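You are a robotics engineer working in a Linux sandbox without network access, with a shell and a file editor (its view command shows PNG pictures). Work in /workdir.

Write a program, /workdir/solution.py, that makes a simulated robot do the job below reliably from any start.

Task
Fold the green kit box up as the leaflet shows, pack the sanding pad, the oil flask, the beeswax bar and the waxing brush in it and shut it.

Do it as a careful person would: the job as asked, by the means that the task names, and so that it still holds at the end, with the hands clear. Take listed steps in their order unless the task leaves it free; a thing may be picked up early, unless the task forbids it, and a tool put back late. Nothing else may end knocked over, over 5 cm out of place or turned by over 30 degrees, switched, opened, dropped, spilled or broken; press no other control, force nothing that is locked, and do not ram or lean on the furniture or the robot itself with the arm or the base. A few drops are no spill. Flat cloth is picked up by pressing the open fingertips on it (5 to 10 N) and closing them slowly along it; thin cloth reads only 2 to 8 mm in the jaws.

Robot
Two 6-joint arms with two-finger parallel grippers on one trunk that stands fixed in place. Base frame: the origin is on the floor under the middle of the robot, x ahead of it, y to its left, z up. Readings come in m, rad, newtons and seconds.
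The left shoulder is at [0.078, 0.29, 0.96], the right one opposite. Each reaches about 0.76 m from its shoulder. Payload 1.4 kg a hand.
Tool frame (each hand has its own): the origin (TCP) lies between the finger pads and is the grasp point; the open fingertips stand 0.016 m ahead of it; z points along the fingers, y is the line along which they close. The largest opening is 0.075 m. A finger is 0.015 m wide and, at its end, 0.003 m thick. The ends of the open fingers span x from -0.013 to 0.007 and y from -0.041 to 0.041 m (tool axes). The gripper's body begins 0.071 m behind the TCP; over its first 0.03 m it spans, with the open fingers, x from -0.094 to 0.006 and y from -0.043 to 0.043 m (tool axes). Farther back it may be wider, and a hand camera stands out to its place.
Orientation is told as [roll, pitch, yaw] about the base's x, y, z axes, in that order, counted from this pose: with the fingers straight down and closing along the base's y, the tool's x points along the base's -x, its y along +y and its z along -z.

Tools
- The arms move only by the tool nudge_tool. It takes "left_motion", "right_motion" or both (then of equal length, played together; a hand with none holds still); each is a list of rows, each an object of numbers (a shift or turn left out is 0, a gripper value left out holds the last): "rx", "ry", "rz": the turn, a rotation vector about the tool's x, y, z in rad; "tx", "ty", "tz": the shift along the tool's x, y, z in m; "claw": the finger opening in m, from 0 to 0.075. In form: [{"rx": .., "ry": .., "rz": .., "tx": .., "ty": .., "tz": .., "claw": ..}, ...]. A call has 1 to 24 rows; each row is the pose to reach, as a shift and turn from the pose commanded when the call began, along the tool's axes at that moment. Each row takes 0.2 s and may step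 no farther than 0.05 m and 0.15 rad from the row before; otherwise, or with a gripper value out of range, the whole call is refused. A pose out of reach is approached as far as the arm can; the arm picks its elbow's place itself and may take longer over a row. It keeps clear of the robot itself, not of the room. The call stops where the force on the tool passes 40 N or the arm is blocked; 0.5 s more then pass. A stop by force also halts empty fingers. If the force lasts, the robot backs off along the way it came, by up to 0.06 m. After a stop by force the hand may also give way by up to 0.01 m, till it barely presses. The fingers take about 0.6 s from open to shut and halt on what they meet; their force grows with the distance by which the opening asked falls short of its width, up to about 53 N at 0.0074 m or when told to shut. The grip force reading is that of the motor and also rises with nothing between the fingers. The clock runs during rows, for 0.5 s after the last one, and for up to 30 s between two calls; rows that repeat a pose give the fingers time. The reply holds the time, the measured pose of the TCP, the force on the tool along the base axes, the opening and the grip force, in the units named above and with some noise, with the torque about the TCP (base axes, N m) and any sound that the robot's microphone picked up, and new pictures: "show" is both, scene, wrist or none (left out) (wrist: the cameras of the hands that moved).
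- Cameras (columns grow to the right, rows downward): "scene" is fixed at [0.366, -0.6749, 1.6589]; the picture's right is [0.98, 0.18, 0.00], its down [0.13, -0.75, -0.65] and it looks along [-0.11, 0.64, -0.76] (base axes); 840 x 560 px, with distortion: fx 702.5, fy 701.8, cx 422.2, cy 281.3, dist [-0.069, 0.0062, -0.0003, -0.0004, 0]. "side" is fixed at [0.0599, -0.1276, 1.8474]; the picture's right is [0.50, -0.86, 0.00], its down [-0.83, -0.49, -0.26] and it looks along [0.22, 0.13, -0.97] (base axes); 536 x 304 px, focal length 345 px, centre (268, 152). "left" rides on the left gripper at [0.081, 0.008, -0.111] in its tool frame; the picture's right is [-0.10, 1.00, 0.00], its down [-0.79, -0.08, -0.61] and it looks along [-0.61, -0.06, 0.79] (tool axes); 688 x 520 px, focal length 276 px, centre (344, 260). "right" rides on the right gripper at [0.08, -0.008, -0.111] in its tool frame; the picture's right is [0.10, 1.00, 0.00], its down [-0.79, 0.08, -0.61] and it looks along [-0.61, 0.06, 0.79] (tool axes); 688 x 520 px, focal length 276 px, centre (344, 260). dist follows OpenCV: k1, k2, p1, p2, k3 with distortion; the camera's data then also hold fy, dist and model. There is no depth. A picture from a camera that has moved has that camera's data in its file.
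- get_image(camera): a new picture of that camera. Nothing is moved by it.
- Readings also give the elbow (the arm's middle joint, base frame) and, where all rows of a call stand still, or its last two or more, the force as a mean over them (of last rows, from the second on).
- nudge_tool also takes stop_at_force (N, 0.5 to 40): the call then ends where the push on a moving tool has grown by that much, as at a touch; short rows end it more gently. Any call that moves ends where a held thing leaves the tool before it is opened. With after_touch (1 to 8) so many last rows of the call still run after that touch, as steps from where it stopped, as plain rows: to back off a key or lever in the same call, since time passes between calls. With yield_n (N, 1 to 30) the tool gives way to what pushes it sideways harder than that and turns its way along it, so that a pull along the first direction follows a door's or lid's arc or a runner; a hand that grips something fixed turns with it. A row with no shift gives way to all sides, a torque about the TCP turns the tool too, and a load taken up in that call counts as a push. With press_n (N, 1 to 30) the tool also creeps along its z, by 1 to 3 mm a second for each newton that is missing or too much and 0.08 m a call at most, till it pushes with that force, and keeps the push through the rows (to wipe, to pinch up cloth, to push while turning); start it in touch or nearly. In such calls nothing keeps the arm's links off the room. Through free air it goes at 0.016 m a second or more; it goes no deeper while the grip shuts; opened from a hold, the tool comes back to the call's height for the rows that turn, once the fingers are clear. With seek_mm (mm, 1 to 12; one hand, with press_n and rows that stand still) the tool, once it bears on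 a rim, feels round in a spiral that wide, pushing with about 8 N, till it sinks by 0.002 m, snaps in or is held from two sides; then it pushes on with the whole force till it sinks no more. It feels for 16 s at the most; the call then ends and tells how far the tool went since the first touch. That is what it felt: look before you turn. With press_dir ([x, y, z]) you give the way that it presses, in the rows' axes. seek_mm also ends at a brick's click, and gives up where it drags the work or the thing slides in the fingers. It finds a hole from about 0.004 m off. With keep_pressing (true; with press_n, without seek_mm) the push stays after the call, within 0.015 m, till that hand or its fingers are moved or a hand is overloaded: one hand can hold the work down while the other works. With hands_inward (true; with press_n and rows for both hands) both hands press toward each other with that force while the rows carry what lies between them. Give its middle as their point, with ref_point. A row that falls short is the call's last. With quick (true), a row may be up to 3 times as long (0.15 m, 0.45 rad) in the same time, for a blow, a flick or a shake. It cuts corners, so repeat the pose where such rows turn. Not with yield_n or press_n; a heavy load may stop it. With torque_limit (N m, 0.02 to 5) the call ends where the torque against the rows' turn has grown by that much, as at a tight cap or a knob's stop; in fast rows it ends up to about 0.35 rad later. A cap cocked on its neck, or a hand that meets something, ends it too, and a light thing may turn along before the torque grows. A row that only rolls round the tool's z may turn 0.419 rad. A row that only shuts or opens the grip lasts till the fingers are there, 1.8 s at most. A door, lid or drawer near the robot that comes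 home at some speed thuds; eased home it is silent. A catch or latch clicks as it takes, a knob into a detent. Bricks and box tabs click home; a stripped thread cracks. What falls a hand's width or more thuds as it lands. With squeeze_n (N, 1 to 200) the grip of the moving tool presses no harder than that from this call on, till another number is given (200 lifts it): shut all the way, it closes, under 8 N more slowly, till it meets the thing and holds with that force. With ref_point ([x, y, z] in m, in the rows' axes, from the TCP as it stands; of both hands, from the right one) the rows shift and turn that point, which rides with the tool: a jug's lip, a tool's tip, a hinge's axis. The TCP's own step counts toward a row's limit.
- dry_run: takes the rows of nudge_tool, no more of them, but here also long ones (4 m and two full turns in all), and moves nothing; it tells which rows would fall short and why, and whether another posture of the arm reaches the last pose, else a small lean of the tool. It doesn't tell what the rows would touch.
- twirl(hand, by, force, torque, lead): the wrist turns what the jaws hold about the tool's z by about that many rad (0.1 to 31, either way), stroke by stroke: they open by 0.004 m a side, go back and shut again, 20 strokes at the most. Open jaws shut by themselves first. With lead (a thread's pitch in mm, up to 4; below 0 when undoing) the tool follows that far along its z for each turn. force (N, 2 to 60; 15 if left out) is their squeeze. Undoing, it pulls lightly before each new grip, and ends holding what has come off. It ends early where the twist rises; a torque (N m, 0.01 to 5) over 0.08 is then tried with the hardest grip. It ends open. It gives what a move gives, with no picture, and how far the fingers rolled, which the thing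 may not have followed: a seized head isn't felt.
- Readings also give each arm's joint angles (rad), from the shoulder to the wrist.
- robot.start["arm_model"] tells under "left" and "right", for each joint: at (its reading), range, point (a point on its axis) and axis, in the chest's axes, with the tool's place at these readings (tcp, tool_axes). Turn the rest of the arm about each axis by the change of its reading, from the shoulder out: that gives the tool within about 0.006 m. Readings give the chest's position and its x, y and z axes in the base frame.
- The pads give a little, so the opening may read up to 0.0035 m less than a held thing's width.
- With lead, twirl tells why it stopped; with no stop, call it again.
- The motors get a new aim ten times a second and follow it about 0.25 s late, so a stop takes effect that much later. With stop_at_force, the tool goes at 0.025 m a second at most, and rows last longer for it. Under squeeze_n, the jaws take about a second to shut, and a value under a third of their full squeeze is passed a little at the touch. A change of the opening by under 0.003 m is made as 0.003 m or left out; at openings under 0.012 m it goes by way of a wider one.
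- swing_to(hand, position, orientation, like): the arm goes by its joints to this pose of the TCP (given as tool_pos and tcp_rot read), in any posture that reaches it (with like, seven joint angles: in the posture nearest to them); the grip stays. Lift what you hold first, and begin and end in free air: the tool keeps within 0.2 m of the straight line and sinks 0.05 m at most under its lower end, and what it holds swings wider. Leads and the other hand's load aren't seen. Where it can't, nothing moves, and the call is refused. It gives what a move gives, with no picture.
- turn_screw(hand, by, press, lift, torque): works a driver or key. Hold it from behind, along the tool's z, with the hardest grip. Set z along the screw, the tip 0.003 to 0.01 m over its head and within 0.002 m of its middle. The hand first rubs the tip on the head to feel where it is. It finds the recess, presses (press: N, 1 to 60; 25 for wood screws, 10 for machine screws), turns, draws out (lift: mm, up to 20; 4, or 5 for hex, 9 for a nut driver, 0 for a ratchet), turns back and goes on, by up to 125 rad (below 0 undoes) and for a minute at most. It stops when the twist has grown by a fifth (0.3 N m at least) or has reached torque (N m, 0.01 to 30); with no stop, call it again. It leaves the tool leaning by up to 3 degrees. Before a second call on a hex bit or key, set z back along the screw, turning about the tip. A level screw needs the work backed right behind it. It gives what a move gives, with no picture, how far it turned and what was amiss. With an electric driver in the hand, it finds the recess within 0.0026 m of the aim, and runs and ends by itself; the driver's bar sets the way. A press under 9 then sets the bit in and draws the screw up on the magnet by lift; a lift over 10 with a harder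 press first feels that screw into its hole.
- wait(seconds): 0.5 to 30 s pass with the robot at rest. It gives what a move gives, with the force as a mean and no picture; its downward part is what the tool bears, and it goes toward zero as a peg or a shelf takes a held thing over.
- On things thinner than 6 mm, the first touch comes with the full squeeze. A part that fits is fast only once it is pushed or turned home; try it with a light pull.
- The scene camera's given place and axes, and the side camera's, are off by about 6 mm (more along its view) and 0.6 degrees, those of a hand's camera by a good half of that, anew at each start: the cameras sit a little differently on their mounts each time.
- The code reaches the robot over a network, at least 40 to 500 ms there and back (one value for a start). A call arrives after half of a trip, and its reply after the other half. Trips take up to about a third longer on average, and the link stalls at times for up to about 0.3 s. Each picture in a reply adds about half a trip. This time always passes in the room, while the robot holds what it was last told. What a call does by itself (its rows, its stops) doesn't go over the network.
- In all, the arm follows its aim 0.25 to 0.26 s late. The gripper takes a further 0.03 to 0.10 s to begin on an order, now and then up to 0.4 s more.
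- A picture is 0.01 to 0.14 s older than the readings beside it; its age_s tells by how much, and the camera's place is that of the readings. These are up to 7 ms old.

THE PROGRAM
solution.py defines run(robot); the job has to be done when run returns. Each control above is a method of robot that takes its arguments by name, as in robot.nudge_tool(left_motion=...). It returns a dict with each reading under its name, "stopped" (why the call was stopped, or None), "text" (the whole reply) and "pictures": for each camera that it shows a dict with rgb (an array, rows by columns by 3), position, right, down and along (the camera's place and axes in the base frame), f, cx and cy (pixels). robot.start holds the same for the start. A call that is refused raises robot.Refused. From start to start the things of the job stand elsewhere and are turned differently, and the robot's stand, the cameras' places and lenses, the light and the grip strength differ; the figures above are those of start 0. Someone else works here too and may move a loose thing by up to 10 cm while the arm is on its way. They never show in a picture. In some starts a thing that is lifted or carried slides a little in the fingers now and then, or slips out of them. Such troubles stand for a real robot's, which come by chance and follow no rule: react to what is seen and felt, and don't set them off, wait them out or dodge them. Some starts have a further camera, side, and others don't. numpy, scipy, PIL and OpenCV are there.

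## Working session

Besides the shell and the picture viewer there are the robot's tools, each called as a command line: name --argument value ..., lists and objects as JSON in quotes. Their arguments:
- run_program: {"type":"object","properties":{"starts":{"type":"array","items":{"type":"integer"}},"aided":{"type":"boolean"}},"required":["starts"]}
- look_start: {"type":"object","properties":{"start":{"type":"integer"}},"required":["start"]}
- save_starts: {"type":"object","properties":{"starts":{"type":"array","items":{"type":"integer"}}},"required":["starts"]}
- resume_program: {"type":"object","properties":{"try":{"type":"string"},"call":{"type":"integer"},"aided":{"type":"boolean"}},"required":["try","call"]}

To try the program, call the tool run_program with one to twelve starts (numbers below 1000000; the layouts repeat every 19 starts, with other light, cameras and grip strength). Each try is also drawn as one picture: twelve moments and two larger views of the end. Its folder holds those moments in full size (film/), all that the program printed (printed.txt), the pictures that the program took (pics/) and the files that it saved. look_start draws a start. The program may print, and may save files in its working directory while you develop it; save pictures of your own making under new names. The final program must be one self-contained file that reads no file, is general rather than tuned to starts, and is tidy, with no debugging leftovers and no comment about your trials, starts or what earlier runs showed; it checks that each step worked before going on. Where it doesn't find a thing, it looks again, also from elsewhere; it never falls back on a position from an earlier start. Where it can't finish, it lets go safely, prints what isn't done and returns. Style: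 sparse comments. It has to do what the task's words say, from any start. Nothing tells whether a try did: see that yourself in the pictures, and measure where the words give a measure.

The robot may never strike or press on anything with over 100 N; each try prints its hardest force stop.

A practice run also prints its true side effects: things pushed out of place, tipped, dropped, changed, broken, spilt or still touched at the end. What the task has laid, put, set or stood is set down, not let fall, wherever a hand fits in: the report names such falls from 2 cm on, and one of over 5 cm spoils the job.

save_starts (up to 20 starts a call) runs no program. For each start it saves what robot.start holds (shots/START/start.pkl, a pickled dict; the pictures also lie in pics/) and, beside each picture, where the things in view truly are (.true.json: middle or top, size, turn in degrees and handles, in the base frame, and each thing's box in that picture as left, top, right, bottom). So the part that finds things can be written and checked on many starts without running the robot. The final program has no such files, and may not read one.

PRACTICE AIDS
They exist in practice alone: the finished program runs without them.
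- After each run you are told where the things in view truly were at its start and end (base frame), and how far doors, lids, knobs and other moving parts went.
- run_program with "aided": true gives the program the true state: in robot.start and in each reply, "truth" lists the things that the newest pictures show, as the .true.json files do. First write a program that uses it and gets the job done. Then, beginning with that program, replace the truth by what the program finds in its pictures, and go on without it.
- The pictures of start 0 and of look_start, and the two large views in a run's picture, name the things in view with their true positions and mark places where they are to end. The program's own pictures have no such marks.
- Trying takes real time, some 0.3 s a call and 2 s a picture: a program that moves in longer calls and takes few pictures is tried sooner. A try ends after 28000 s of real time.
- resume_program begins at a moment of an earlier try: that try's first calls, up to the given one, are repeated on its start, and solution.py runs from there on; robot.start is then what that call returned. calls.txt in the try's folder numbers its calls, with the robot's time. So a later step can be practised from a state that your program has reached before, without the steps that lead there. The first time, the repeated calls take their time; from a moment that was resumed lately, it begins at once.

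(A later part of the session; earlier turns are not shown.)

```bash
cd /workdir; cat src/eye.py src/survey.py
```

```text
# ---------------------------------------------------------------- pictures
GREEN = 0.09


def cam_pose(data):
    u, _, v = np.linalg.svd(np.c_[data['right'], data['down'], data['along']])
    return frame(u @ v, data['position'])


class Picture:
    def __init__(self, camera, data):
        self.camera = camera
        self.focal = np.array([data['f'], data.get('fy', data['f'])])
        self.centre = np.array([data['cx'], data['cy']]) - 0.5
        self.dist = np.array(data.get('dist', np.zeros(5)), float)
        self.rgb = cv2.GaussianBlur(np.asarray(data['rgb'], np.float32), (0, 0), 0.7)
        red, green, blue = self.rgb.transpose(2, 0, 1)
        self.green = (green - np.maximum(red, 0.85 * blue)) / (cv2.GaussianBlur(green + red, (0, 0), 5) + 10)
        self.clear = np.ones(self.green.shape, np.float32)

    def project(self, C, pts):
        q = (np.asarray(pts) - C[:3, 3]) @ C[:3, :3]
        x, y = (q[:, :2] / np.maximum(q[:, 2:], 1e-3)).T
        r2, k = np.minimum(x * x + y * y, 2.0), self.dist
        scale = 1 + k[0] * r2 + k[1] * r2 * r2
        return np.c_[x * scale + 2 * k[2] * x * y + k[3] * (r2 + 2 * x * x), y * scale + k[2] * (r2 + 2 * y * y) + 2 * k[3] * x * y] * self.focal + self.centre

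    def on_plane(self, C, uv, z):
        flat = cv2.undistortPoints(((np.asarray(uv, float) - self.centre) / self.focal).reshape(-1, 1, 2), np.eye(3), self.dist)[:, 0]
        rays = np.c_[flat, np.ones(len(flat))] @ C[:3, :3].T
        return C[:3, 3] + rays * ((z - C[2, 3]) / np.minimum(rays[:, 2], -1e-6))[:, None]

    def hide(self, C, spheres, margin):
        depth = (spheres[:, :3] - C[:3, 3]) @ C[:3, 2]
        reach = np.linalg.norm(spheres[:, :3] - C[:3, 3], axis=1)
        for uv, r, d, far in zip(self.project(C, spheres[:, :3]), spheres[:, 3] + margin, depth, reach):
            if d > max(1.2 * r, 0.4 * far):
                cv2.circle(self.clear, tuple(int(a) for a in uv), int(self.focal[0] * r * far / d / np.sqrt(d * d - r * r)) + 1, 0, -1)


def sample(image, uv, outside=0.0):
    return map_coordinates(image, [uv[..., 1], uv[..., 0]], order=1, cval=outside)


# ---------------------------------------------------------------- the box's edges in a picture
NAMES = list(PANELS)
SLOTS = [np.array([(32 * s, 65.5), (32 * s, 69.8), (68.3 * s, 69.8), (68.3 * s, 65.5)]) / 1000 for s in (1, -1)]


def within(outline, point):
    return cv2.pointPolygonTest(np.float32(outline[:, :2]), (float(point[0]), float(point[1])), False) >= 0


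def cut_edges():
    """Points along the card's cut edges, their outward directions (both in their panel's frame) and their panels."""
    flats = [apply(panel.flat, panel.outline) for panel in PANELS.values()]
    found = []
    for index, outline in list(enumerate(flats)) + [(0, np.c_[slot, np.full(4, CARD / 2)]) for slot in SLOTS]:
        own, hole = inv(PANELS[NAMES[index]].flat), outline is not flats[index]
        for a, b in zip(outline, np.roll(outline, -1, 0)):
            length = np.linalg.norm(b - a)
            out = np.cross(b - a, EZ) / length
            out *= -1 if within(outline, (a + b) / 2 + 0.0005 * out) != hole else 1
            for t in np.linspace(0.004, length - 0.004, int(length / 0.006)):
                p = a + (b - a) * t / length
                tab = NAMES[index] == 'inner wall' and out[1] > 0.9 and 0.031 < abs(p[0]) < 0.069
                if hole or not (tab or any(within(flat, p + 0.0012 * out) for flat in flats)):
                    found.append((apply(own, p), own[:3, :3] @ out, index))
    return map(np.array, zip(*found))


def lineage(name):
    return [] if name is None else lineage(PANELS[name].parent) + [name]


EDGE_AT, EDGE_OUT, EDGE_PANEL = cut_edges()
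CARRIES = np.array([[hinge in lineage(name) for hinge in NAMES[1:]] for name in NAMES])
HULLS = [ConvexHull(panel.outline[:, :2]).equations for panel in PANELS.values()]


def first_hit(box, eye, pts, owner):
    """How far along the rays to the points (1: at the point) they meet a panel other than their own."""
    hit = np.full(len(pts), np.inf)
    for index, F in enumerate(box.frames.values()):
        start, rays = (eye - F[:3, 3]) @ F[:3, :3], (pts - eye) @ F[:3, :3]
        t = (np.sign(start[2]) * CARD / 3 - start[2]) / (rays[:, 2] + 1e-12)
        inside = ((start[:2] + t[:, None] * rays[:, :2]) @ HULLS[index][:, :2].T + HULLS[index][:, 2]).max(1) < 0
        hit = np.where(inside & (t > 0) & (owner != index), np.minimum(hit, t), hit)
    return hit


def visible_edges(picture, C, box, panels=None):
    """Where green card should end in the picture: the points, their pixels, the outward directions there, and their panels."""
    pick = np.isin(EDGE_PANEL, [NAMES.index(name) for name in panels or NAMES])
    owner, eye = EDGE_PANEL[pick], C[:3, 3]
    F = np.array(list(box.frames.values()))[owner]
    pts = np.einsum('nij,nj->ni', F[:, :3, :3], EDGE_AT[pick]) + F[:, :3, 3]
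    out = np.einsum('nij,nj->ni', F[:, :3, :3], EDGE_OUT[pick])
    face = F[:, :3, 2] * np.sign(((eye - pts) * F[:, :3, 2]).sum(1))[:, None]
    pts += face * CARD / 2
    uv = picture.project(C, pts)
    along = picture.project(C, pts + 0.001 * np.cross(out, face)) - uv
    across = np.c_[along[:, 1], -along[:, 0]] / (np.linalg.norm(along, axis=1)[:, None] + 1e-9)
    per_mm = ((picture.project(C, pts + 0.001 * out) - uv) * across).sum(1)
    across *= np.sign(per_mm)[:, None]
    cut = ((picture.project(C, pts - CARD * face) - uv) * across).sum(1)
    step = out * np.minimum(0.002 / (np.abs(per_mm) + 1e-9), 0.01)[:, None]
    seen = (first_hit(box, eye, pts - step, owner) > 1) & (np.abs(per_mm) > 0.2) & (np.linalg.norm(along, axis=1) > 0.15)
    seen &= (first_hit(box, eye, pts + step, owner) > np.where(cut > 1.3, 1, 99)) & ((pts - eye) @ C[:3, 2] > 0.03)
    seen &= (sample(picture.clear, uv + 4 * across) > 0.99) & (sample(picture.clear, uv - 4 * across) > 0.99)
    return pts[seen], uv[seen], across[seen], owner[seen]


def find_edges(picture, uv, across, reach):
    """The offset from each pixel, within its reach, at which the green ends; NaN where it doesn't."""
    offsets = np.arange(-int(np.max(reach, initial=0)) - 2.5, int(np.max(reach, initial=0)) + 3, 0.5)
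    at = uv[:, None] + offsets[:, None] * across[:, None]
    green = sample(picture.green, at)
    drop = (green[:, :-4] - green[:, 4:]) * (green[:, :-4] > GREEN / 2) * (green[:, 4:] < 0.7 * green[:, :-4]) * (sample(picture.clear, at[:, 4:]) > 0.99)
    share = np.abs(offsets[2:-2]) / (np.reshape(reach, (-1, 1)) + 0.5)
    best = np.clip((np.minimum(drop, 0.12 + 0.1 * drop) * (1 - 0.5 * share) * (share <= 1)).argmax(1), 3, len(offsets) - 8)
    rows = np.arange(len(uv))[:, None]
    peak = (green[:, :-4] - green[:, 4:])[rows, best[:, None] + np.arange(-3, 4)].clip(1e-3) ** 3
    offset = offsets[2:-2][best] + peak @ np.arange(-1.5, 2, 0.5) / peak.sum(1)
    return np.where(drop[rows[:, 0], best] > 0.05, offset, np.nan)


def support(picture, box):
    """By how much the picture bears out a box of this shape."""
    C = box.pose @ picture.view
    pts, uv, across, _ = visible_edges(picture, C, box)
    spread = 0.7 + 0.0015 * picture.focal[0] / ((pts - C[:3, 3]) @ C[:3, 2])
    miss = find_edges(picture, uv, across, 2 * spread + 1)
    return (np.nan_to_num(np.exp(-0.5 * (miss / spread) ** 2)) - 0.35).sum()


def edge_slopes(picture, C, box, pts, across, owner, tipped):
    """How the edges shift in the picture with the camera's pose, the box's pose and its folds."""
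    q = (pts - C[:3, 3]) @ C[:3, :3]
    own = np.c_[across, -(across * q[:, :2]).sum(1) / q[:, 2]] * picture.focal[0] / q[:, 2:]
    world = own @ C[:3, :3].T
    F = np.array(list(box.frames.values()))[1:]
    folds = -np.einsum('nhi,hi->nh', np.cross(pts[:, None] - F[:, :3, 3], world[:, None]), F[:, :3, 1]) * (CARRIES[owner] * 1 - tipped * (np.array(NAMES[1:]) == 'back wall')) * rad(1)
    return np.c_[np.cross(own, q), -own, world[:, :2], np.cross(pts - box.pose[:3, 3], world)[:, 2], folds]


def fingertip(picture, uv):
    """The pixel of a fingertip that stands out against the green near uv, or None."""
    zoom, half = 4, 16
    grid = np.stack(np.meshgrid(*2 * [np.arange(-half, half, 1 / zoom)]), -1) + uv
    green = sample(picture.green, grid)
    around = np.median(green[:6 * zoom])
    count, parts = cv2.connectedComponents(np.uint8(green < (around + np.percentile(green[-3 * zoom:], 10)) / 2))
    if around < GREEN or count != 2 or not parts[-1].any() or parts[0].any() or parts[:half * zoom, [0, -1]].any():
        return None
    top = parts.any(1).argmax()
    return np.array([grid[top:top + 2 * zoom][parts[top:top + 2 * zoom] > 0][:, 0].mean(), grid[top, 0, 1]])


def twist(v):
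    return frame(expm(v[:3]), v[3:6])


def box_at(v, tipped):
    """Tipped: the lid lies on the table, and what the back wall's crease has kept lifts the tray."""
    pose, angles = frame(expm(EZ * v[2]), (v[0], v[1], TABLE)), dict(zip(NAMES, np.r_[0, v[3:]]))
    return Box(pose @ LINKS['back wall'] @ bend(-angles['back wall'] * tipped) @ inv(LINKS['back wall']), angles)


class Sight:
    """One running estimate of both arms' calibration, the fixed cameras' mounts, and the box's pose and folds."""
    PARTS = {'left': slice(0, 22), 'right': slice(22, 44), 'scene': slice(44, 50), 'side': slice(50, 56)}
    BOX = 56
    tipped = False

    def __init__(self, arms, pictures):
        self.arms = arms
        self.mounts = {name: cam_pose(data) for name, data in pictures.items() if name not in HANDS}
        self.x = np.r_[PRIOR_MEAN, PRIOR_MEAN, np.zeros(12 + 2 + len(NAMES))]
        self.cov = np.diag(np.r_[PRIOR_SD, PRIOR_SD, ([0.008] * 3 + [0.006, 0.006, 0.012]) * 2, 0.02, 0.02, 0.06, np.full(len(NAMES) - 1, 0.1)] ** 2)
        self.known = None, None
        for hand in HANDS:
            arms[hand].x = self.x[self.PARTS[hand]]

    @property
    def box(self):
        key = np.r_[self.x[self.BOX:], self.tipped]
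        if not np.array_equal(self.known[0], key):
            self.known = key, box_at(key[:-1], self.tipped)
        return self.known[1]

    def expect(self, angles, doubt=3.0):
        for name, angle in angles.items():
            i = self.BOX + 2 + NAMES.index(name)
            self.x[i], self.cov[i], self.cov[:, i] = angle, 0, 0
            self.cov[i, i] = doubt ** 2

    def doubt(self, names, by):
        i = [self.BOX + 2 + NAMES.index(name) for name in names]
        self.cov[i, i] += by ** 2

    def loosen(self, shift):
        self.cov[self.BOX:self.BOX + 3, self.BOX:self.BOX + 3] += np.diag([1, 1, 50]) * shift ** 2

    def drift(self, hand):
        """A new posture brings errors of its own."""
        i = self.PARTS[hand].start + np.arange(10, 16)
        self.cov[i, i] += np.repeat([0.0006, 0.0005], 3) ** 2

    def camera(self, name, x=None):
        x = (self.x if x is None else x)[self.PARTS[name]]
        if name not in HANDS:
            return self.mounts[name] @ twist(x)
        arm = self.arms[name]
        return arm.true_pose(arm.q, arm.lag, x) @ arm.camera_mount(x)

    def slopes(self, name, measure):
        base = measure(self.x)
        out = np.zeros((len(base), len(self.x)))
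        for i in np.arange(len(self.x))[self.PARTS[name]]:
            out[:, i] = (measure(self.x + 1e-5 * (np.arange(len(self.x)) == i)) - base) / 1e-5
        return out

    def prepare(self, name, data):
        picture, C = Picture(name, data), self.camera(name)
        for hand, arm in self.arms.items():
            spheres = arm_spheres(hand, arm.pose, arm.width, arm.q)
            picture.hide(C, spheres[SETBACK < 0.1] if hand == name else spheres, 0.005 if hand == name else 0.015)
        picture.shake = 0.05
        if name in HANDS:
            picture.clear[345:, 140:580] = 0
            picture.shake = 0.4 + 0.4 * np.linalg.norm(self.arms[name].strain)
        return picture

    def see_fingers(self, picture):
        arm = self.arms[picture.camera]
        for side in (1, -1) if arm.width > 0.03 else (0,) if arm.width < 0.001 else ():
            def pixel(x):
                return picture.project(arm.camera_mount(x[self.PARTS[arm.hand]]), [APEX + [0, side * (arm.width / 2 + APEX_Y), 0]])[0]
            uv = fingertip(picture, pixel(self.x))
            if uv is not None:
                H, miss = self.slopes(arm.hand, pixel), uv - pixel(self.x)
                weight = np.linalg.inv(H @ self.cov @ H.T + np.eye(2))
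                if miss @ weight @ miss < 14:
                    self.x += self.cov @ H.T @ weight @ miss
                    self.cov -= self.cov @ H.T @ weight @ H @ self.cov

    def fit(self, picture, panels=None, commit=True):
        """Lays the box's edges onto the picture; where most of them are found there, the estimate takes that up."""
        C0 = self.camera(picture.camera)

        def offset(x):
            D = inv(C0) @ self.camera(picture.camera, x)
            return np.r_[logm(D[:3, :3]), D[:3, 3]]
        H = np.vstack([self.slopes(picture.camera, offset), np.eye(len(self.x))[self.BOX:]])
        prior = H @ self.cov @ H.T
        prior[:6, :6] += np.diag(np.repeat([0.004, 0.001], 3) * picture.shake) ** 2
        z, info = np.zeros(len(H)), np.linalg.inv(prior)
        for scale in 3 * 0.62 ** np.arange(8):
            C, box = C0 @ twist(z), box_at(self.x[self.BOX:] + z[6:], self.tipped)
            pts, uv, across, owner = visible_edges(picture, C, box, panels)
            if len(pts) < 15:
                return 0.0
            J = edge_slopes(picture, C, box, pts, across, owner, self.tipped)
            reach = np.clip(scale * np.sqrt(((J @ prior) * J).sum(1)), 3, 60)
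            miss = find_edges(picture, uv, across, reach)
            ok = np.isfinite(miss)
            noise = 1.0 + 0.0005 * picture.focal[0] / ((pts[ok] - C[:3, 3]) @ C[:3, 2])
            goal = miss[ok] + J[ok] @ z
            for width in (0.6, 0.3, 0.2):
                weight = 1 / (noise ** 2 + (0.3 * reach[ok]) ** 2) / (1 + ((goal - J[ok] @ z) / (width * reach[ok] + 0.5 * noise)) ** 2) ** 2
                cov = np.linalg.inv(info + (J[ok].T * weight) @ J[ok])
                z = cov @ (J[ok].T * weight) @ goal
        found = (np.abs(goal - J[ok] @ z) < noise).sum() / len(pts)
        picture.view = inv(box_at(self.x[self.BOX:] + z[6:], self.tipped).pose) @ C0 @ twist(z)
        if found > 0.6 and commit:
            gain = self.cov @ H.T @ info
            self.x += gain @ z
            self.cov -= gain @ (prior - cov) @ gain.T
            self.cov = (self.cov + self.cov.T) / 2
        return found

    def settle(self, pictures, choices):
        """Of each choice of guesses at some folds, takes up the one that the pictures bear out best. False if they don't show the box."""
        doubtful = {name for guesses in choices for name in guesses[0]}
        still = [name for name in NAMES if not doubtful & set(lineage(name))]
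        pictures = [picture for picture in pictures if self.fit(picture, still, commit=False) > 0.6]
        for guesses in choices if pictures else ():
            box = self.box
            self.scores = [sum(support(picture, box.folded(guess)) for picture in pictures)
                           - min(2.0, sum(abs(angle - box.angles[name]) for name, angle in guess.items()) / 15) for guess in guesses]
            self.expect(guesses[np.argmax(self.scores)], 2.5)
        for picture in pictures:
            self.fit(picture)
        return bool(pictures)

    def locate(self, pictures):
        """Searches the whole table for the box, folded as it is thought to be."""
        cell, pad = 0.005, 70
        xs, ys = np.arange(-pad, 110 + pad) * cell + 0.15, np.arange(-pad, 170 + pad) * cell - 0.3
        box = self.box.moved(np.eye(4))
        pts = np.vstack([apply(box.frames[name], [(x, y, 0) for x in np.arange(p.low[0] + 0.004, p.high[0], 0.02) for y in np.arange(p.low[1] + 0.004, p.high[1], 0.02)
                                                 if within(p.outline, (x, y))]) for name, p in PANELS.items()])
        level = np.round(pts[:, 2] / 0.015).astype(int)
        layers = {}
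        for k in set(level):
            grid = np.stack(np.meshgrid(xs, ys, [TABLE + CARD + 0.015 * k], indexing='ij'), -1).reshape(-1, 3)
            votes = [sample(np.clip(picture.green / GREEN - 1, -1, 0.5) * picture.clear, picture.project(C, grid)) * (0.4 if picture.camera in HANDS else 1)
                     for picture, C in pictures]
            layers[k] = sum(votes).reshape(len(xs), len(ys))
        best = (-np.inf,)
        for yaw in rad(np.arange(0, 360, 3)):
            cells = np.round(pts @ expm(EZ * yaw).T / cell).astype(int) + pad
            score = sum(layers[k][i:i + 110, j:j + 170] for k, (i, j, _) in zip(level, cells))
            i, j = np.unravel_index(score.argmax(), score.shape)
            best = max(best, (score[i, j], xs[pad + i], ys[pad + j], yaw))
        self.x[self.BOX:self.BOX + 3] = best[1:]
        self.loosen(0.012)


APEX, APEX_Y = np.array([0.004, 0, TIP_Z]), 0.0024


# ---------------------------------------------------------------- getting to know the place
def find_box(rig, pictures):
    sight = rig.sight
    sight.locate([(picture, sight.camera(picture.camera)) for picture in pictures])
    return max([sight.fit(picture) for picture in sorted(pictures, key=lambda picture: picture.camera in HANDS)])


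def find_leaflet(rig, pictures):
    """The pose of the leaflet, from the line along which table turns into paper; None if that isn't seen."""
    cell, length = 0.004, 105
    near = rig.box.pose[0, 3] + 0.05
    grid = np.stack(np.meshgrid(np.arange(0, 0.3, cell), np.arange(-0.45, 0.45, cell), [0], indexing='ij'), -1)[:, :, 0]
    best = (0.08, None)
    for yaw in range(-12, 13):
        F = frame(turn(EZ, yaw), (near, rig.box.pose[1, 3], TABLE))
        votes, weights = 0, 0.2
        for picture in pictures:
            uv = picture.project(rig.sight.camera(picture.camera), apply(F, grid.reshape(-1, 3))).reshape(*grid.shape[:2], 2)
            red, green, blue = (sample(picture.rgb[..., i], uv) + 5 for i in range(3))
            pale, clear = blue / np.maximum(red, green), sample(picture.clear, uv)
            weight = clear[4:] * clear[:-4] * (1 if picture.camera == 'scene' else 0.3)
            votes += weight * np.clip(np.minimum(np.log(blue[4:] / blue[:-4]), 2 * (pale[4:] - pale[:-4])), -0.1, 0.3)
            weights += weight
        score = cv2.blur(votes / weights, (length, 3), borderType=cv2.BORDER_CONSTANT) * (1 - grid[2:-2, :, 0])
        i, j = np.unravel_index(score.argmax(), score.shape)
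        if score[i, j] > best[0]:
            best = score[i, j], frame(turn(EZ, yaw) @ turn(EY, 33), apply(F, grid[i + 2, j]))
    return best[1]


def viewing(hand, target, option):
    swing, lean, roll, distance = option
    way = BASES[hand] - target
    R = turn(EZ, deg(np.arctan2(way[1], way[0])) + swing) @ turn(EY, lean) @ turn(EZ, 180 - swing + roll) @ DOWN
    return at_point(R, target, (-0.01, 0, distance))


def calibrate(rig, hand):
    """The hand looks at the blank in several postures, which shows how far its readings are off."""
    s = 1 if hand == 'left' else -1
    for spot, wish in (((0, -0.03), (0, 0, 0)), ((0, -0.08), (-50 * s, 35, -70 * s)), ((0, -0.03), (0, 35, 0)), ((0, 0), (55 * s, 35, 80 * s)), ((0, -0.03), (0, 12, 95 * s))):
        target = apply(rig.box.pose, (*spot, 0))
        options = [(((np.array(change) / (25, 10, 25, 0.03)) ** 2).sum(), np.r_[wish, 0.11] + change)
                   for change in product((0, 25, -25), (0, 10, 20), (0, 25, -25), (0, 0.04))]
        option, _ = rig.choose(hand, options, lambda o: [Step(viewing(hand, target, o), OPEN)], rig.spheres(other(hand)), 12, True)
        if option is not None:
            rig.travel(hand, viewing(hand, target, option), OPEN)
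            rig.look(hand)
```

```bash
cd /workdir; cat src/rig.py src/dev.py src/p1.py
```

```text
# ---------------------------------------------------------------- moving
HOPELESS = 60


class Trouble(Exception):
    pass


class Setback(Trouble):
    pass


class Step:
    """A pose of the hand, with its opening, the force that it pushes with, and the box as it then stands.

    Where the work can give way in one direction only, that is its normal, and load is the force expected along it.
    """

    def __init__(self, T, claw=None, push=np.zeros(3), point=(0, 0, TIP_Z), box=None, normal=None, load=0.0, slant=np.zeros(3)):
        self.T, self.claw, self.push, self.point, self.box = T, claw, push, point, box
        self.normal, self.load, self.slant = normal, load, slant


def tip_of(T):
    return apply(T, (0, 0, TIP_Z))


def stand_gap(spheres):
    return gaps_to_block(spheres[:-5], np.eye(4), (-0.3, -0.5, 0), (0.15, 0.5, 0.89)).min() - 0.026


def other(hand):
    return HANDS[hand == 'left']


class Rig:
    carrying = None

    def __init__(self, robot):
        self.robot, self.reply = robot, robot.start
        self.arms = {hand: Arm(hand, robot.start) for hand in HANDS}
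        self.sight = Sight(self.arms, robot.start['pictures'])
        self.leaflet = None
        self.sounds = []
        self.holder = self.holding = self.held = None
        self.tries = 0
        self.dice = np.random.default_rng(0)

    def note(self, reply):
        self.reply = reply
        for arm in self.arms.values():
            arm.read(reply)
        self.sounds += [word for word in ('click', 'thud') if word in reply['text']]

    @property
    def box(self):
        return self.sight.box

    def pictures(self, *cameras):
        out = []
        for name in cameras:
            if name in HANDS or name in self.sight.mounts:
                data = self.robot.get_image(camera=name)['pictures'][name]
                if name in HANDS:
                    self.arms[name].q = ik(name, cam_pose(data) @ inv(self.arms[name].mount))[0]
                out.append(self.sight.prepare(name, data))
                if name in HANDS and name != self.holder:
                    self.sight.drift(name)
                    self.sight.see_fingers(out[-1])
        return out

    def look(self, *cameras):
        """Brings the estimate up to date; False if the box isn't seen where it should be."""
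        return max(self.sight.fit(picture) for picture in self.pictures(*cameras)) > 0.6

    def send(self, paths, rest=0, **options):
        """Plays the steps of one or both hands."""
        count = max(map(len, paths.values())) + rest
        rows, first = [], {hand: self.arms[hand].cmd for hand in paths}
        last = first
        for i in range(count):
            steps = {hand: path[min(i, len(path) - 1)] for hand, path in paths.items()}
            goal = {hand: self.arms[hand].command(step) for hand, step in steps.items()}
            parts = max(len(line(last[hand], goal[hand], 0.048, 0.145)) for hand in paths)
            rows += [{hand: (between(last[hand], goal[hand], (j + 1) / parts), steps[hand].claw) for hand in paths} for j in range(parts)]
            last = goal
        for k in range(0, len(rows), 24):
            motions = {hand + '_motion': self.arms[hand].rows([row[hand] for row in rows[k:k + 24]]) for hand in paths}
            reply = self.robot.nudge_tool(**motions, **options)
            self.note(reply)
            if reply['stopped']:
                for arm in self.arms.values():
                    arm.resync(reply)
                if 'left the tool' in reply['stopped'] and not self.carrying:
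                    return self.send({**({self.holder: [self.holding]} if self.holder else {}), **{hand: path[-1:] for hand, path in paths.items()}}, 1, **options)
                self.holder = None
                raise Setback(reply['stopped'])
            short = re.search(r'(\w+) hand out of reach.*?row (\d+).*?short by ([\d.]+) m and ([\d.]+) rad', reply['text'])
            if short:
                end = k + int(short[2]) - 1
                for hand in paths:
                    A, B = rows[end - 1][hand][0] if end else first[hand], rows[end][hand][0]
                    whole = np.linalg.norm(B[:3, 3] - A[:3, 3]) + 0.2 * np.linalg.norm(logm(A[:3, :3].T @ B[:3, :3]))
                    self.arms[hand].cmd = between(B, A, min(1.0, (float(short[3]) + 0.2 * float(short[4])) / (whole + 1e-9)) * (hand == short[1]))
                raise Setback(f'the {short[1]} hand fell short of a pose')
        for hand in paths:
            if np.linalg.norm(tip_of(self.arms[hand].pose) - tip_of(self.arms[hand].goal)) > 0.04:
                raise Setback(f'the {hand} hand did not go where it was told')

    def reset(self, hand):
        """Gives the arm's aim anew, as a pose in the room."""
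        position, turned = self.reply[hand + '_tool_pos'], self.reply[hand + '_tcp_rot']
        try:
            reply = self.robot.swing_to(hand=hand, position=list(position), orientation=list(turned), like=list(self.reply[hand + '_joint angles']))
        except self.robot.Refused:
            return
        for name in HANDS if reply['stopped'] else [hand]:
            self.arms[name].resync(reply if reply['stopped'] else self.reply)
        self.note(reply)

    def withdraw(self, hand, by=0.04, claw=None):
        """Draws the hand up and back."""
        T = self.arms[hand].goal
        way = unit(EZ - T[:3, 2])
        self.send({hand: [Step(self.raised(hand, shifted(T, d * way), 0), claw) for d in np.arange(1, 4) * by / 3]})

    def clear(self):
        """Takes both hands away from the work, whatever they were at."""
        order = sorted(HANDS, key=lambda hand: hand == self.holder)
        self.holder, self.carrying, self.sight.tipped = None, None, False
        for hand in order:
            arm = self.arms[hand]
            arm.bias, arm.fade, arm.aim = np.zeros(6), np.zeros(6), arm.q
            with suppress(Setback):
                self.send({hand: [Step(arm.goal, arm.width + 0.012 if arm.width > 0.002 else None)]}, rest=2, squeeze_n=200)
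                self.withdraw(hand, 0.06)
        for hand in order:
            for _ in range(3):
                with suppress(Setback):
                    self.reset(hand)
                    self.travel(hand, home_pose(hand))
                    break

    def move(self, hand, T, claw=None, step=0.03, **options):
        self.send({hand: [Step(P, claw) for P in line(self.arms[hand].goal, T, step)]}, **options)

    def follow(self, hand, steps, limit=14.0, gain=0.7):
        """Goes step by step against a load, making up for what the soft joints fall short."""
        arm = self.arms[hand]
        free, extra = arm.bias, 0.0
        for step in steps:
            if step.normal is not None:
                force = np.clip(0.7 * step.load + extra, 0, limit)
                arm.bias = free + arm.levers(arm.q) @ (force * step.slant) / STIFFNESS
            self.send({hand: [step]})
            if step.normal is None:
                arm.make_up(gain, limit)
            else:
                behind = (tip_of(step.T) - tip_of(arm.pose)) @ step.normal
                extra = force - 0.7 * step.load + gain * behind / ((arm.levers(arm.q) @ step.normal) ** 2 / STIFFNESS).sum()
            self.trace(hand, step)

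    def trace(self, hand, step):
        pass

    def ease(self, hand, steps, rows=5):
        """Goes through the steps while giving up what follow has made up."""
        arm = self.arms[hand]
        arm.fade = arm.bias / rows
        self.send({hand: steps}, rest=max(0, rows - len(steps)))
        arm.bias, arm.fade = np.zeros(6), np.zeros(6)

    # ------------------------------------------------------------ choosing how to hold the hand
    def spheres(self, hand):
        arm = self.arms[hand]
        return arm_spheres(hand, arm.pose, arm.width, arm.q)

    def swept(self, hand, steps):
        arm = self.arms[hand]
        return np.vstack([arm_spheres(hand, s.T, arm.width if s.claw is None else s.claw, arm.joints_for(s.T)[0]) for s in steps])

    def reach_cost(self, hand, T):
        q, short = self.arms[hand].joints_for(T)
        over = np.maximum(np.maximum(Q_LOW - q, q - Q_HIGH) + rad(12), 0) / rad(6)
        return (over ** 4).sum() + (max(0, short + 0.04) / 0.018) ** 4, q

    def room_cost(self, hand, step, q, rival, free=False):
        """How near the arm comes to the furniture, the box and the other arm; free: the fingertips count too."""
        S = arm_spheres(hand, step.T, self.arms[hand].width if step.claw is None else step.claw, q)
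        want = np.clip(0.2 * SETBACK - 0.006, 0.015 if free else -1, 0.025)
        near = (SETBACK > 0.05) | free
        gaps = {'table': (S[:, 2] - S[:, 3] - TABLE - want)[near],
                'leaflet': gaps_to_block(S, self.leaflet, (0, -0.225, 0), (0.05, 0.225, 0.31)) - np.maximum(want, 0.004),
                'stand': 2 * stand_gap(S),
                'box': ((step.box or self.box).gaps(S) - want * 0.7)[near],
                'arm': gaps_between(S, rival) - 0.02 if rival is not None else np.ones(1)}
        self.tight = {name: gap.min() for name, gap in gaps.items()}
        return sum((max(0, -gap) / 0.006) ** 3 for gap in self.tight.values())

    def strain_cost(self, hand, step, q):
        """How near the command for the step's force comes to the most that the joints take, and to the stand."""
        offsets = self.arms[hand].yielding(q, step.push + min(step.load, 14) * step.slant, step.point)
        if not offsets.any():
            return 0.0
        aim = q + offsets
        over = np.maximum(np.maximum(Q_LOW - aim, aim - Q_HIGH), 0).max()
        return (max(0, np.abs(offsets).max() / MOST_OFFSET - 0.7) / 0.2) ** 2 + (over / 0.05) ** 2 + (max(0, -stand_gap(arm_spheres(hand, fk(hand, aim), OPEN, aim))) / 0.003) ** 3

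    def cost(self, hand, steps, rival, ceiling=np.inf, free=False):
        reach = [self.reach_cost(hand, step.T) for step in steps]
        worst = max(c for c, _ in reach) + sum(np.abs(a[1] - b[1]).max() > 2.5 for a, b in zip(reach, reach[1:])) * 100
        room = 0.0
        for step, (_, q) in zip(steps, reach):
            if worst + room >= ceiling:
                break
            room = max(room, self.room_cost(hand, step, q, rival, free) + self.strain_cost(hand, step, q))
        return worst + room

    def choose(self, hand, options, steps_of, rival=None, ceiling=HOPELESS, free=False):
        """Of (dislike, option) pairs, the option whose steps are best in reach and clear, and its cost."""
        best, pick = ceiling, None
        for dislike, option in sorted(options, key=lambda pair: pair[0]):
            if dislike >= best:
                break
            cost = dislike + self.cost(hand, steps_of(option), rival, best - dislike, free)
            if cost < best:
                best, pick = cost, option
        return pick, best

    # ------------------------------------------------------------ through free air
    def joint_path(self, hand, poses):
        arm = self.arms[hand]
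        qs = [arm.joints_for(T)[0] for T in poses]
        out = []
        for a, b in zip(qs, qs[1:]):
            count = int(np.abs(b - a).max() / 0.11) + 1
            out += [arm.true_pose(a + (b - a) * (i + 1) / count, np.zeros(6)) for i in range(count)]
        return out

    def raised(self, hand, T, height):
        """The pose lifted till the fingertips are that high over the table, drawn in as far as the reach needs."""
        T = shifted(T, EZ * max(0, TABLE + height - apply(T, (0, 0, TIP_Z))[2]))
        inward = unit((BASES[hand] - T[:3, 3]) * [1, 1, 0])
        for _ in range(12):
            q, short = self.arms[hand].joints_for(T)
            if short < -0.01:
                break
            T = shifted(T, 0.01 * inward)
        return self.arms[hand].true_pose(np.clip(q, Q_LOW + 0.04, Q_HIGH - 0.04), np.zeros(6))

    def route(self, hand, T, claw):
        """The clearest of some ways to the pose: out from where the hand is, over, and in."""
        arm, rival = self.arms[hand], self.spheres(other(hand))
        here, best = arm.goal, (np.inf, None)
        ways = [(height * 8 + 0.7 * by_home + 6 * (out + into), height, by_home, out, into)
                for height, by_home, out, into in product((0.08, 0.12, 0.17, 0.23, 0.28), (0, 1, 2), (0, 0.05), (0, 0.05))]
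        for dislike, height, by_home, out, into in sorted(ways):
            if dislike >= best[0] or best[0] < 3:
                break
            start, end = here @ frame(p=-out * EZ), T @ frame(p=-into * EZ)
            top, over = self.raised(hand, start, height), self.raised(hand, end, height)
            via = [self.raised(hand, home_pose(hand), height)] * (by_home == 2) + [self.raised(hand, between(top, over, 0.5) @ frame(p=-0.1 * EZ), height)] * (by_home == 1)
            leaving = self.joint_path(hand, [here] + line(here, start, 0.025) + line(start, top, 0.025))
            coming = self.joint_path(hand, [top] + via + line(over, end, 0.025) + line(end, T, 0.025))
            steps = [Step(P) for P in leaving] + [Step(P, claw) for P in coming]
            cost = dislike
            for step in steps:
                free = min(np.linalg.norm(tip_of(step.T) - tip_of(P)) for P in (here, T)) > 0.045
                cost = max(cost, dislike + self.room_cost(hand, step, arm.joints_for(step.T)[0], rival, free) * (1 if free else 0.3))
                if cost >= best[0]:
                    break
            else:
                best = cost, steps
        return best

    def travel(self, hand, T, claw=None):
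        self.travel_cost, steps = self.route(hand, T, claw)
        self.send({hand: thinned(self.arms[hand].goal, steps) + [Step(T, claw)]})


def thinned(T, steps):
    """The steps without those that lie close to the one before."""
    out = []
    for step in steps:
        if len(line(T, step.T, 0.015, 0.06)) > 1:
            out.append(step)
            T = step.T
    return out


def home_pose(hand):
    return frame(DOWN, (0.33, 0.33 if hand == 'left' else -0.36, TABLE + 0.19))

import pickle, base64, zlib, time
np.set_printoptions(precision=1, suppress=True, linewidth=170)
LOG = None
def say(*a): print(*a, file=LOG, flush=True) if LOG else print(*a)
def short(n): return ''.join(w[0] for w in n.split()) if ' ' in n else n[:2]
EDGE = {(372, 185): .165}
class Spy:
    def __init__(self, robot, g): self.robot, self.g, self.start, self.Refused = robot, g, robot.start, robot.Refused; self.cmd = {h: g.arms[h].cmd for h in HANDS}
    def get_image(self, **k): r = self.robot.get_image(**k); self.g.seen(r); return r
    def wait(self, **k): r = self.robot.wait(**k); self.g.seen(r); return r
    def swing_to(self, **k):
        r = self.robot.swing_to(**k); self.g.seen(r); h = k['hand']; say('  SWING', h, r['stopped'])
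        self.cmd[h] = read_pose({h + '_tool_pos': k['position'], h + '_tcp_rot': k['orientation']}, h); return r
    def nudge_tool(self, **k):
        rows = {h: [(self.cmd[h] @ frame(expm([w['r' + c] for c in 'xyz']), [w['t' + c] for c in 'xyz']), w.get('claw')) for w in k[h + '_motion']] for h in HANDS if h + '_motion' in k}
        r = self.robot.nudge_tool(**k); self.g.seen(r)
        for h in rows: self.cmd[h] = read_pose(r, h) if r['stopped'] else rows[h][-1][0]
        self.g.record.append(dict(call=self.g.calls, rows=rows, opt={a: b for a, b in k.items() if 'motion' not in a}, reply={a: b for a, b in r.items() if a != 'pictures'}))
        if r['stopped']:
            self.cmd = {h: read_pose(r, h) for h in HANDS}
            say('  STOPPED', r['stopped'])
            for h in rows: say('  STOP call', self.g.calls, h, 'rows', len(rows[h]), 'q', deg(ik(h, read_pose(r, h))[0]), 'last', deg(ik(h, rows[h][-1][0])[0]))
        return r
def dump(g):
    d = {k: v for k, v in g.__dict__.items() if k not in ('robot', 'reply', 'arms', 'sight', 'holding', 'log', 'record')}
    s = g.holding
    d.update(arm_dicts={h: dict(a.__dict__) for h, a in g.arms.items()}, sight_dict={k: v for k, v in g.sight.__dict__.items() if k not in ('arms', 'known', 'last')}, hold_state=s and (s.T, s.claw, s.push, s.point))
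    return pickle.dumps(d)
def restore(g, data):
    g.__dict__.update(pickle.loads(data))
    g.arms = {h: Arm.__new__(Arm) for h in HANDS}; g.sight = Sight.__new__(Sight)
    g.sight.__dict__.update(g.__dict__.pop('sight_dict'), arms=g.arms, known=(None, None))
    for h, d in g.__dict__.pop('arm_dicts').items(): g.arms[h].__dict__.update(d, x=g.sight.x[Sight.PARTS[h]])
    s = g.__dict__.pop('hold_state'); g.holding = s and Step(*s)
    return g
class DevRig(Rig):
    parts = 1; verbose = True; blind = False; help = True; tries = 0; dice = np.random.default_rng(0)
    def __init__(self, robot, state=None):
        self.calls = 0; self.true = dict.fromkeys(PANELS, 0.0); self.things = {}; self.log = []
        if state: restore(self, zlib.decompress(base64.b64decode(state))); self.sounds = []; self.reply = robot.start
        else: Rig.__init__(self, robot)
        self.record = []; self.robot = Spy(robot, self)
        self.calls -= 1; self.seen(robot.start)
    def mark(self, name):
        open(f'ck_{name}_{self.calls}.txt', 'w').write(base64.b64encode(zlib.compress(dump(self))).decode())
        say('MARK', name, self.calls, 't', self.time, self.status())
    def seen(self, r):
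        self.calls += 1; self.time = r.get('time', getattr(self, 'time', 0))
        if 'click' in r['text'] or 'thud' in r['text']: say('  SOUND', [l for l in r['text'].split('\n') if 'click' in l or 'thud' in l])
        for x in r.get('truth') or []:
            if 'now' in x: self.true[x['name'][14:].replace('lid wing', 'wing').replace('lid flap', 'flap')] = x['now']
            else: self.things[x['name']] = x
        t = {x['name'][14:]: x for x in r.get('truth') or []}
        if 'back wall' not in t and not self.sight.tipped and 'centre' in t.get('lid flap', {}):
            b = rad(np.arange(0, 92, 0.5)); l, f = rad(self.true['lid']), rad(self.true['flap']); B = self.true_pose(); c = apply(inv(B), t['lid flap']['centre'])
            z = 0.0015 + .053 * np.sin(b) + .1378 * np.sin(b + l) + .0222 * np.sin(b + l + f); y = -.0741 - .053 * np.cos(b) - .1378 * np.cos(b + l) - .0222 * np.cos(b + l + f)
            self.true['back wall'] = deg(b[np.argmin((z - c[2]) ** 2 + (y - c[1]) ** 2)])
    def true_pose(self):
        b = self.things['green kit box']
        return frame(turn(EZ, b['yaw'] + 180), (*b['centre'][:2], TABLE))
    def peek(self):
        self.sight.expect({k: v for k, v in self.true.items() if k != 'base'}, 1.0)
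        if self.blind: B = self.true_pose(); self.sight.x[56:59] = B[0, 3], B[1, 3], np.arctan2(B[1, 0], B[0, 0])
    def status(self):
        if 'green kit box' not in self.things: return ''
        b = self.things['green kit box']
        return ' '.join(f'{short(k)}={v:.0f}' for k, v in self.true.items() if abs(v) > 1.5) + f" | {b['centre'][0]:.3f} {b['centre'][1]:.3f} {b['yaw']:.0f}" + (f" tilt {b['tilt']}" if b['tilt'] else '')
    def belief(self):
        b = self.box
        return ' '.join(f'{short(k)}={v:.0f}' for k, v in b.angles.items() if abs(v) > 1.5) + f" | {b.pose[0, 3]:.3f} {b.pose[1, 3]:.3f} {deg(wrap(self.sight.x[58] + np.pi)):.0f}"
    def trace(self, h, s):
        if self.verbose:
            a = self.arms[h]; B = self.box.pose[:3, :3]
            want = ' '.join(f'{short(k)}:{v:.0f}' for k, v in s.box.angles.items() if abs(v - self.box.angles[k]) > 2) if s.box else ''
            say(f'   {self.calls} {h[0]} {want} err', (apply(a.pose, s.point) - apply(s.T, s.point)) @ B * 1000, 'load', a.load(a.spring - a.q) @ B, f'w {a.width * 1000:.0f}/{-1 if s.claw is None else s.claw * 1000:.0f} g {a.grip:.0f}', self.status())
    def held_state(self):
        if self.holder:
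            a = self.arms[self.holder]; say('   holder', self.holder, 'tip err', (apply(a.pose, self.holding.point) - apply(self.holding.T, self.holding.point)) * 1000, 'load', a.load(a.spring - a.q), 'F', a.force)
    def planned(self, hand, what, option, cost, steps_of):
        tight = {}; reach = 0; self.held_state()
        for s in steps_of(option):
            c, q = self.reach_cost(hand, s.T); reach = max(reach, c); self.room_cost(hand, s, q, self.spheres(other(hand)))
            for k, v in self.tight.items(): tight[k] = min(v, tight.get(k, 1))
        say(f'{hand[0]} {what}', str(option).replace('np.float64', ''), f'cost {cost:.1f} reach {reach:.1f}', {k: round(v * 1000) for k, v in tight.items() if v < 0})
    def pictures(self, *cams):
        out = Rig.pictures(self, *cams)
        for i, p in enumerate(out): self.log.append(dict(cam=p.camera, call=self.calls - len(out) + 1 + i, state=zlib.compress(dump(self))))
        return out
    def look(self, *cams):
        tips = {h: apply(inv(self.box.pose), tip_of(self.arms[h].pose)) for h in cams if h in HANDS}
        f = max(self.sight.fit(picture) for picture in self.pictures(*cams))
        say(f'  {self.calls} look', *cams, f'{f:.2f}', *[(apply(inv(self.box.pose), tip_of(self.arms[h].pose)) - t) * 1000 for h, t in tips.items()], self.errors())
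        return f > 0.6
    def errors(self):
        if 'green kit box' not in self.things: return ''
        B = self.true_pose(); b = self.box
        return ('' if self.sight.tipped else f'pose {(b.pose[:2, 3] - B[:2, 3]) * 1000} {deg(wrap(self.sight.x[58] - np.arctan2(B[1, 0], B[0, 0]))):.1f} ') + ' '.join(f'{short(k)}:{b.angles[k]:.0f}/{v:.0f}' for k, v in self.true.items() if abs(v - b.angles[k]) > 3.5)
    def checked(self, choices):
        names = list(choices[-1][0]); sc = np.array(self.sight.scores); b = self.box
        far = np.array([max(abs(g[n] - b.angles[n]) for n in names) > 9 for g in choices[-1]])
        bad = [n for c in choices for n in c[0] if abs(self.true[n] - b.angles[n]) > 7]
        say('=>', self.calls, self.status(), f'|| margin {sc.max() - sc[far].max():.0f}', self.errors(), 'BADEST' if bad else '')
        if bad and self.help: self.sight.expect({n: self.true[n] for n in bad}, 3)
    def travel(self, h, T, claw=None):
        Rig.travel(self, h, T, claw)
        if self.travel_cost > 12: say(f'  TRAVEL {h} cost {self.travel_cost:.0f}')
    def snap(self, *cams): self.pictures(*cams)
def run(robot):
    global LOG
    LOG = open('log.txt', 'w')
    g = DevRig(robot, STATE)
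    try: play(g)
    except Trouble as e: say('TROUBLE', e); print('TROUBLE', e)
    finally:
        say('END', g.calls, g.time, g.status())
        pickle.dump(g.log, open('log.pkl', 'wb')); pickle.dump((g.record, {h: a.__dict__ for h, a in g.arms.items()}), open('record.pkl', 'wb'))
STATE = None

STAGES=[('cal',lambda g: g.blind or get_ready(g)),('sides',fold_sides),('frontears',lambda g:fold_ears(g,'front')),('tray',fold_front),('backears',lambda g:fold_ears(g,'back')),
        ('back',fold_back),('folded',fold_lid),('shut',lambda g:shut_lid(g,ON_RIM))]
def stages(g,first,last):
    names=[n for n,_ in STAGES]
    for n,f in STAGES[names.index(first):names.index(last)+1]: f(g); g.mark(n)
def play(g): stages(g,'cal','shut')
```

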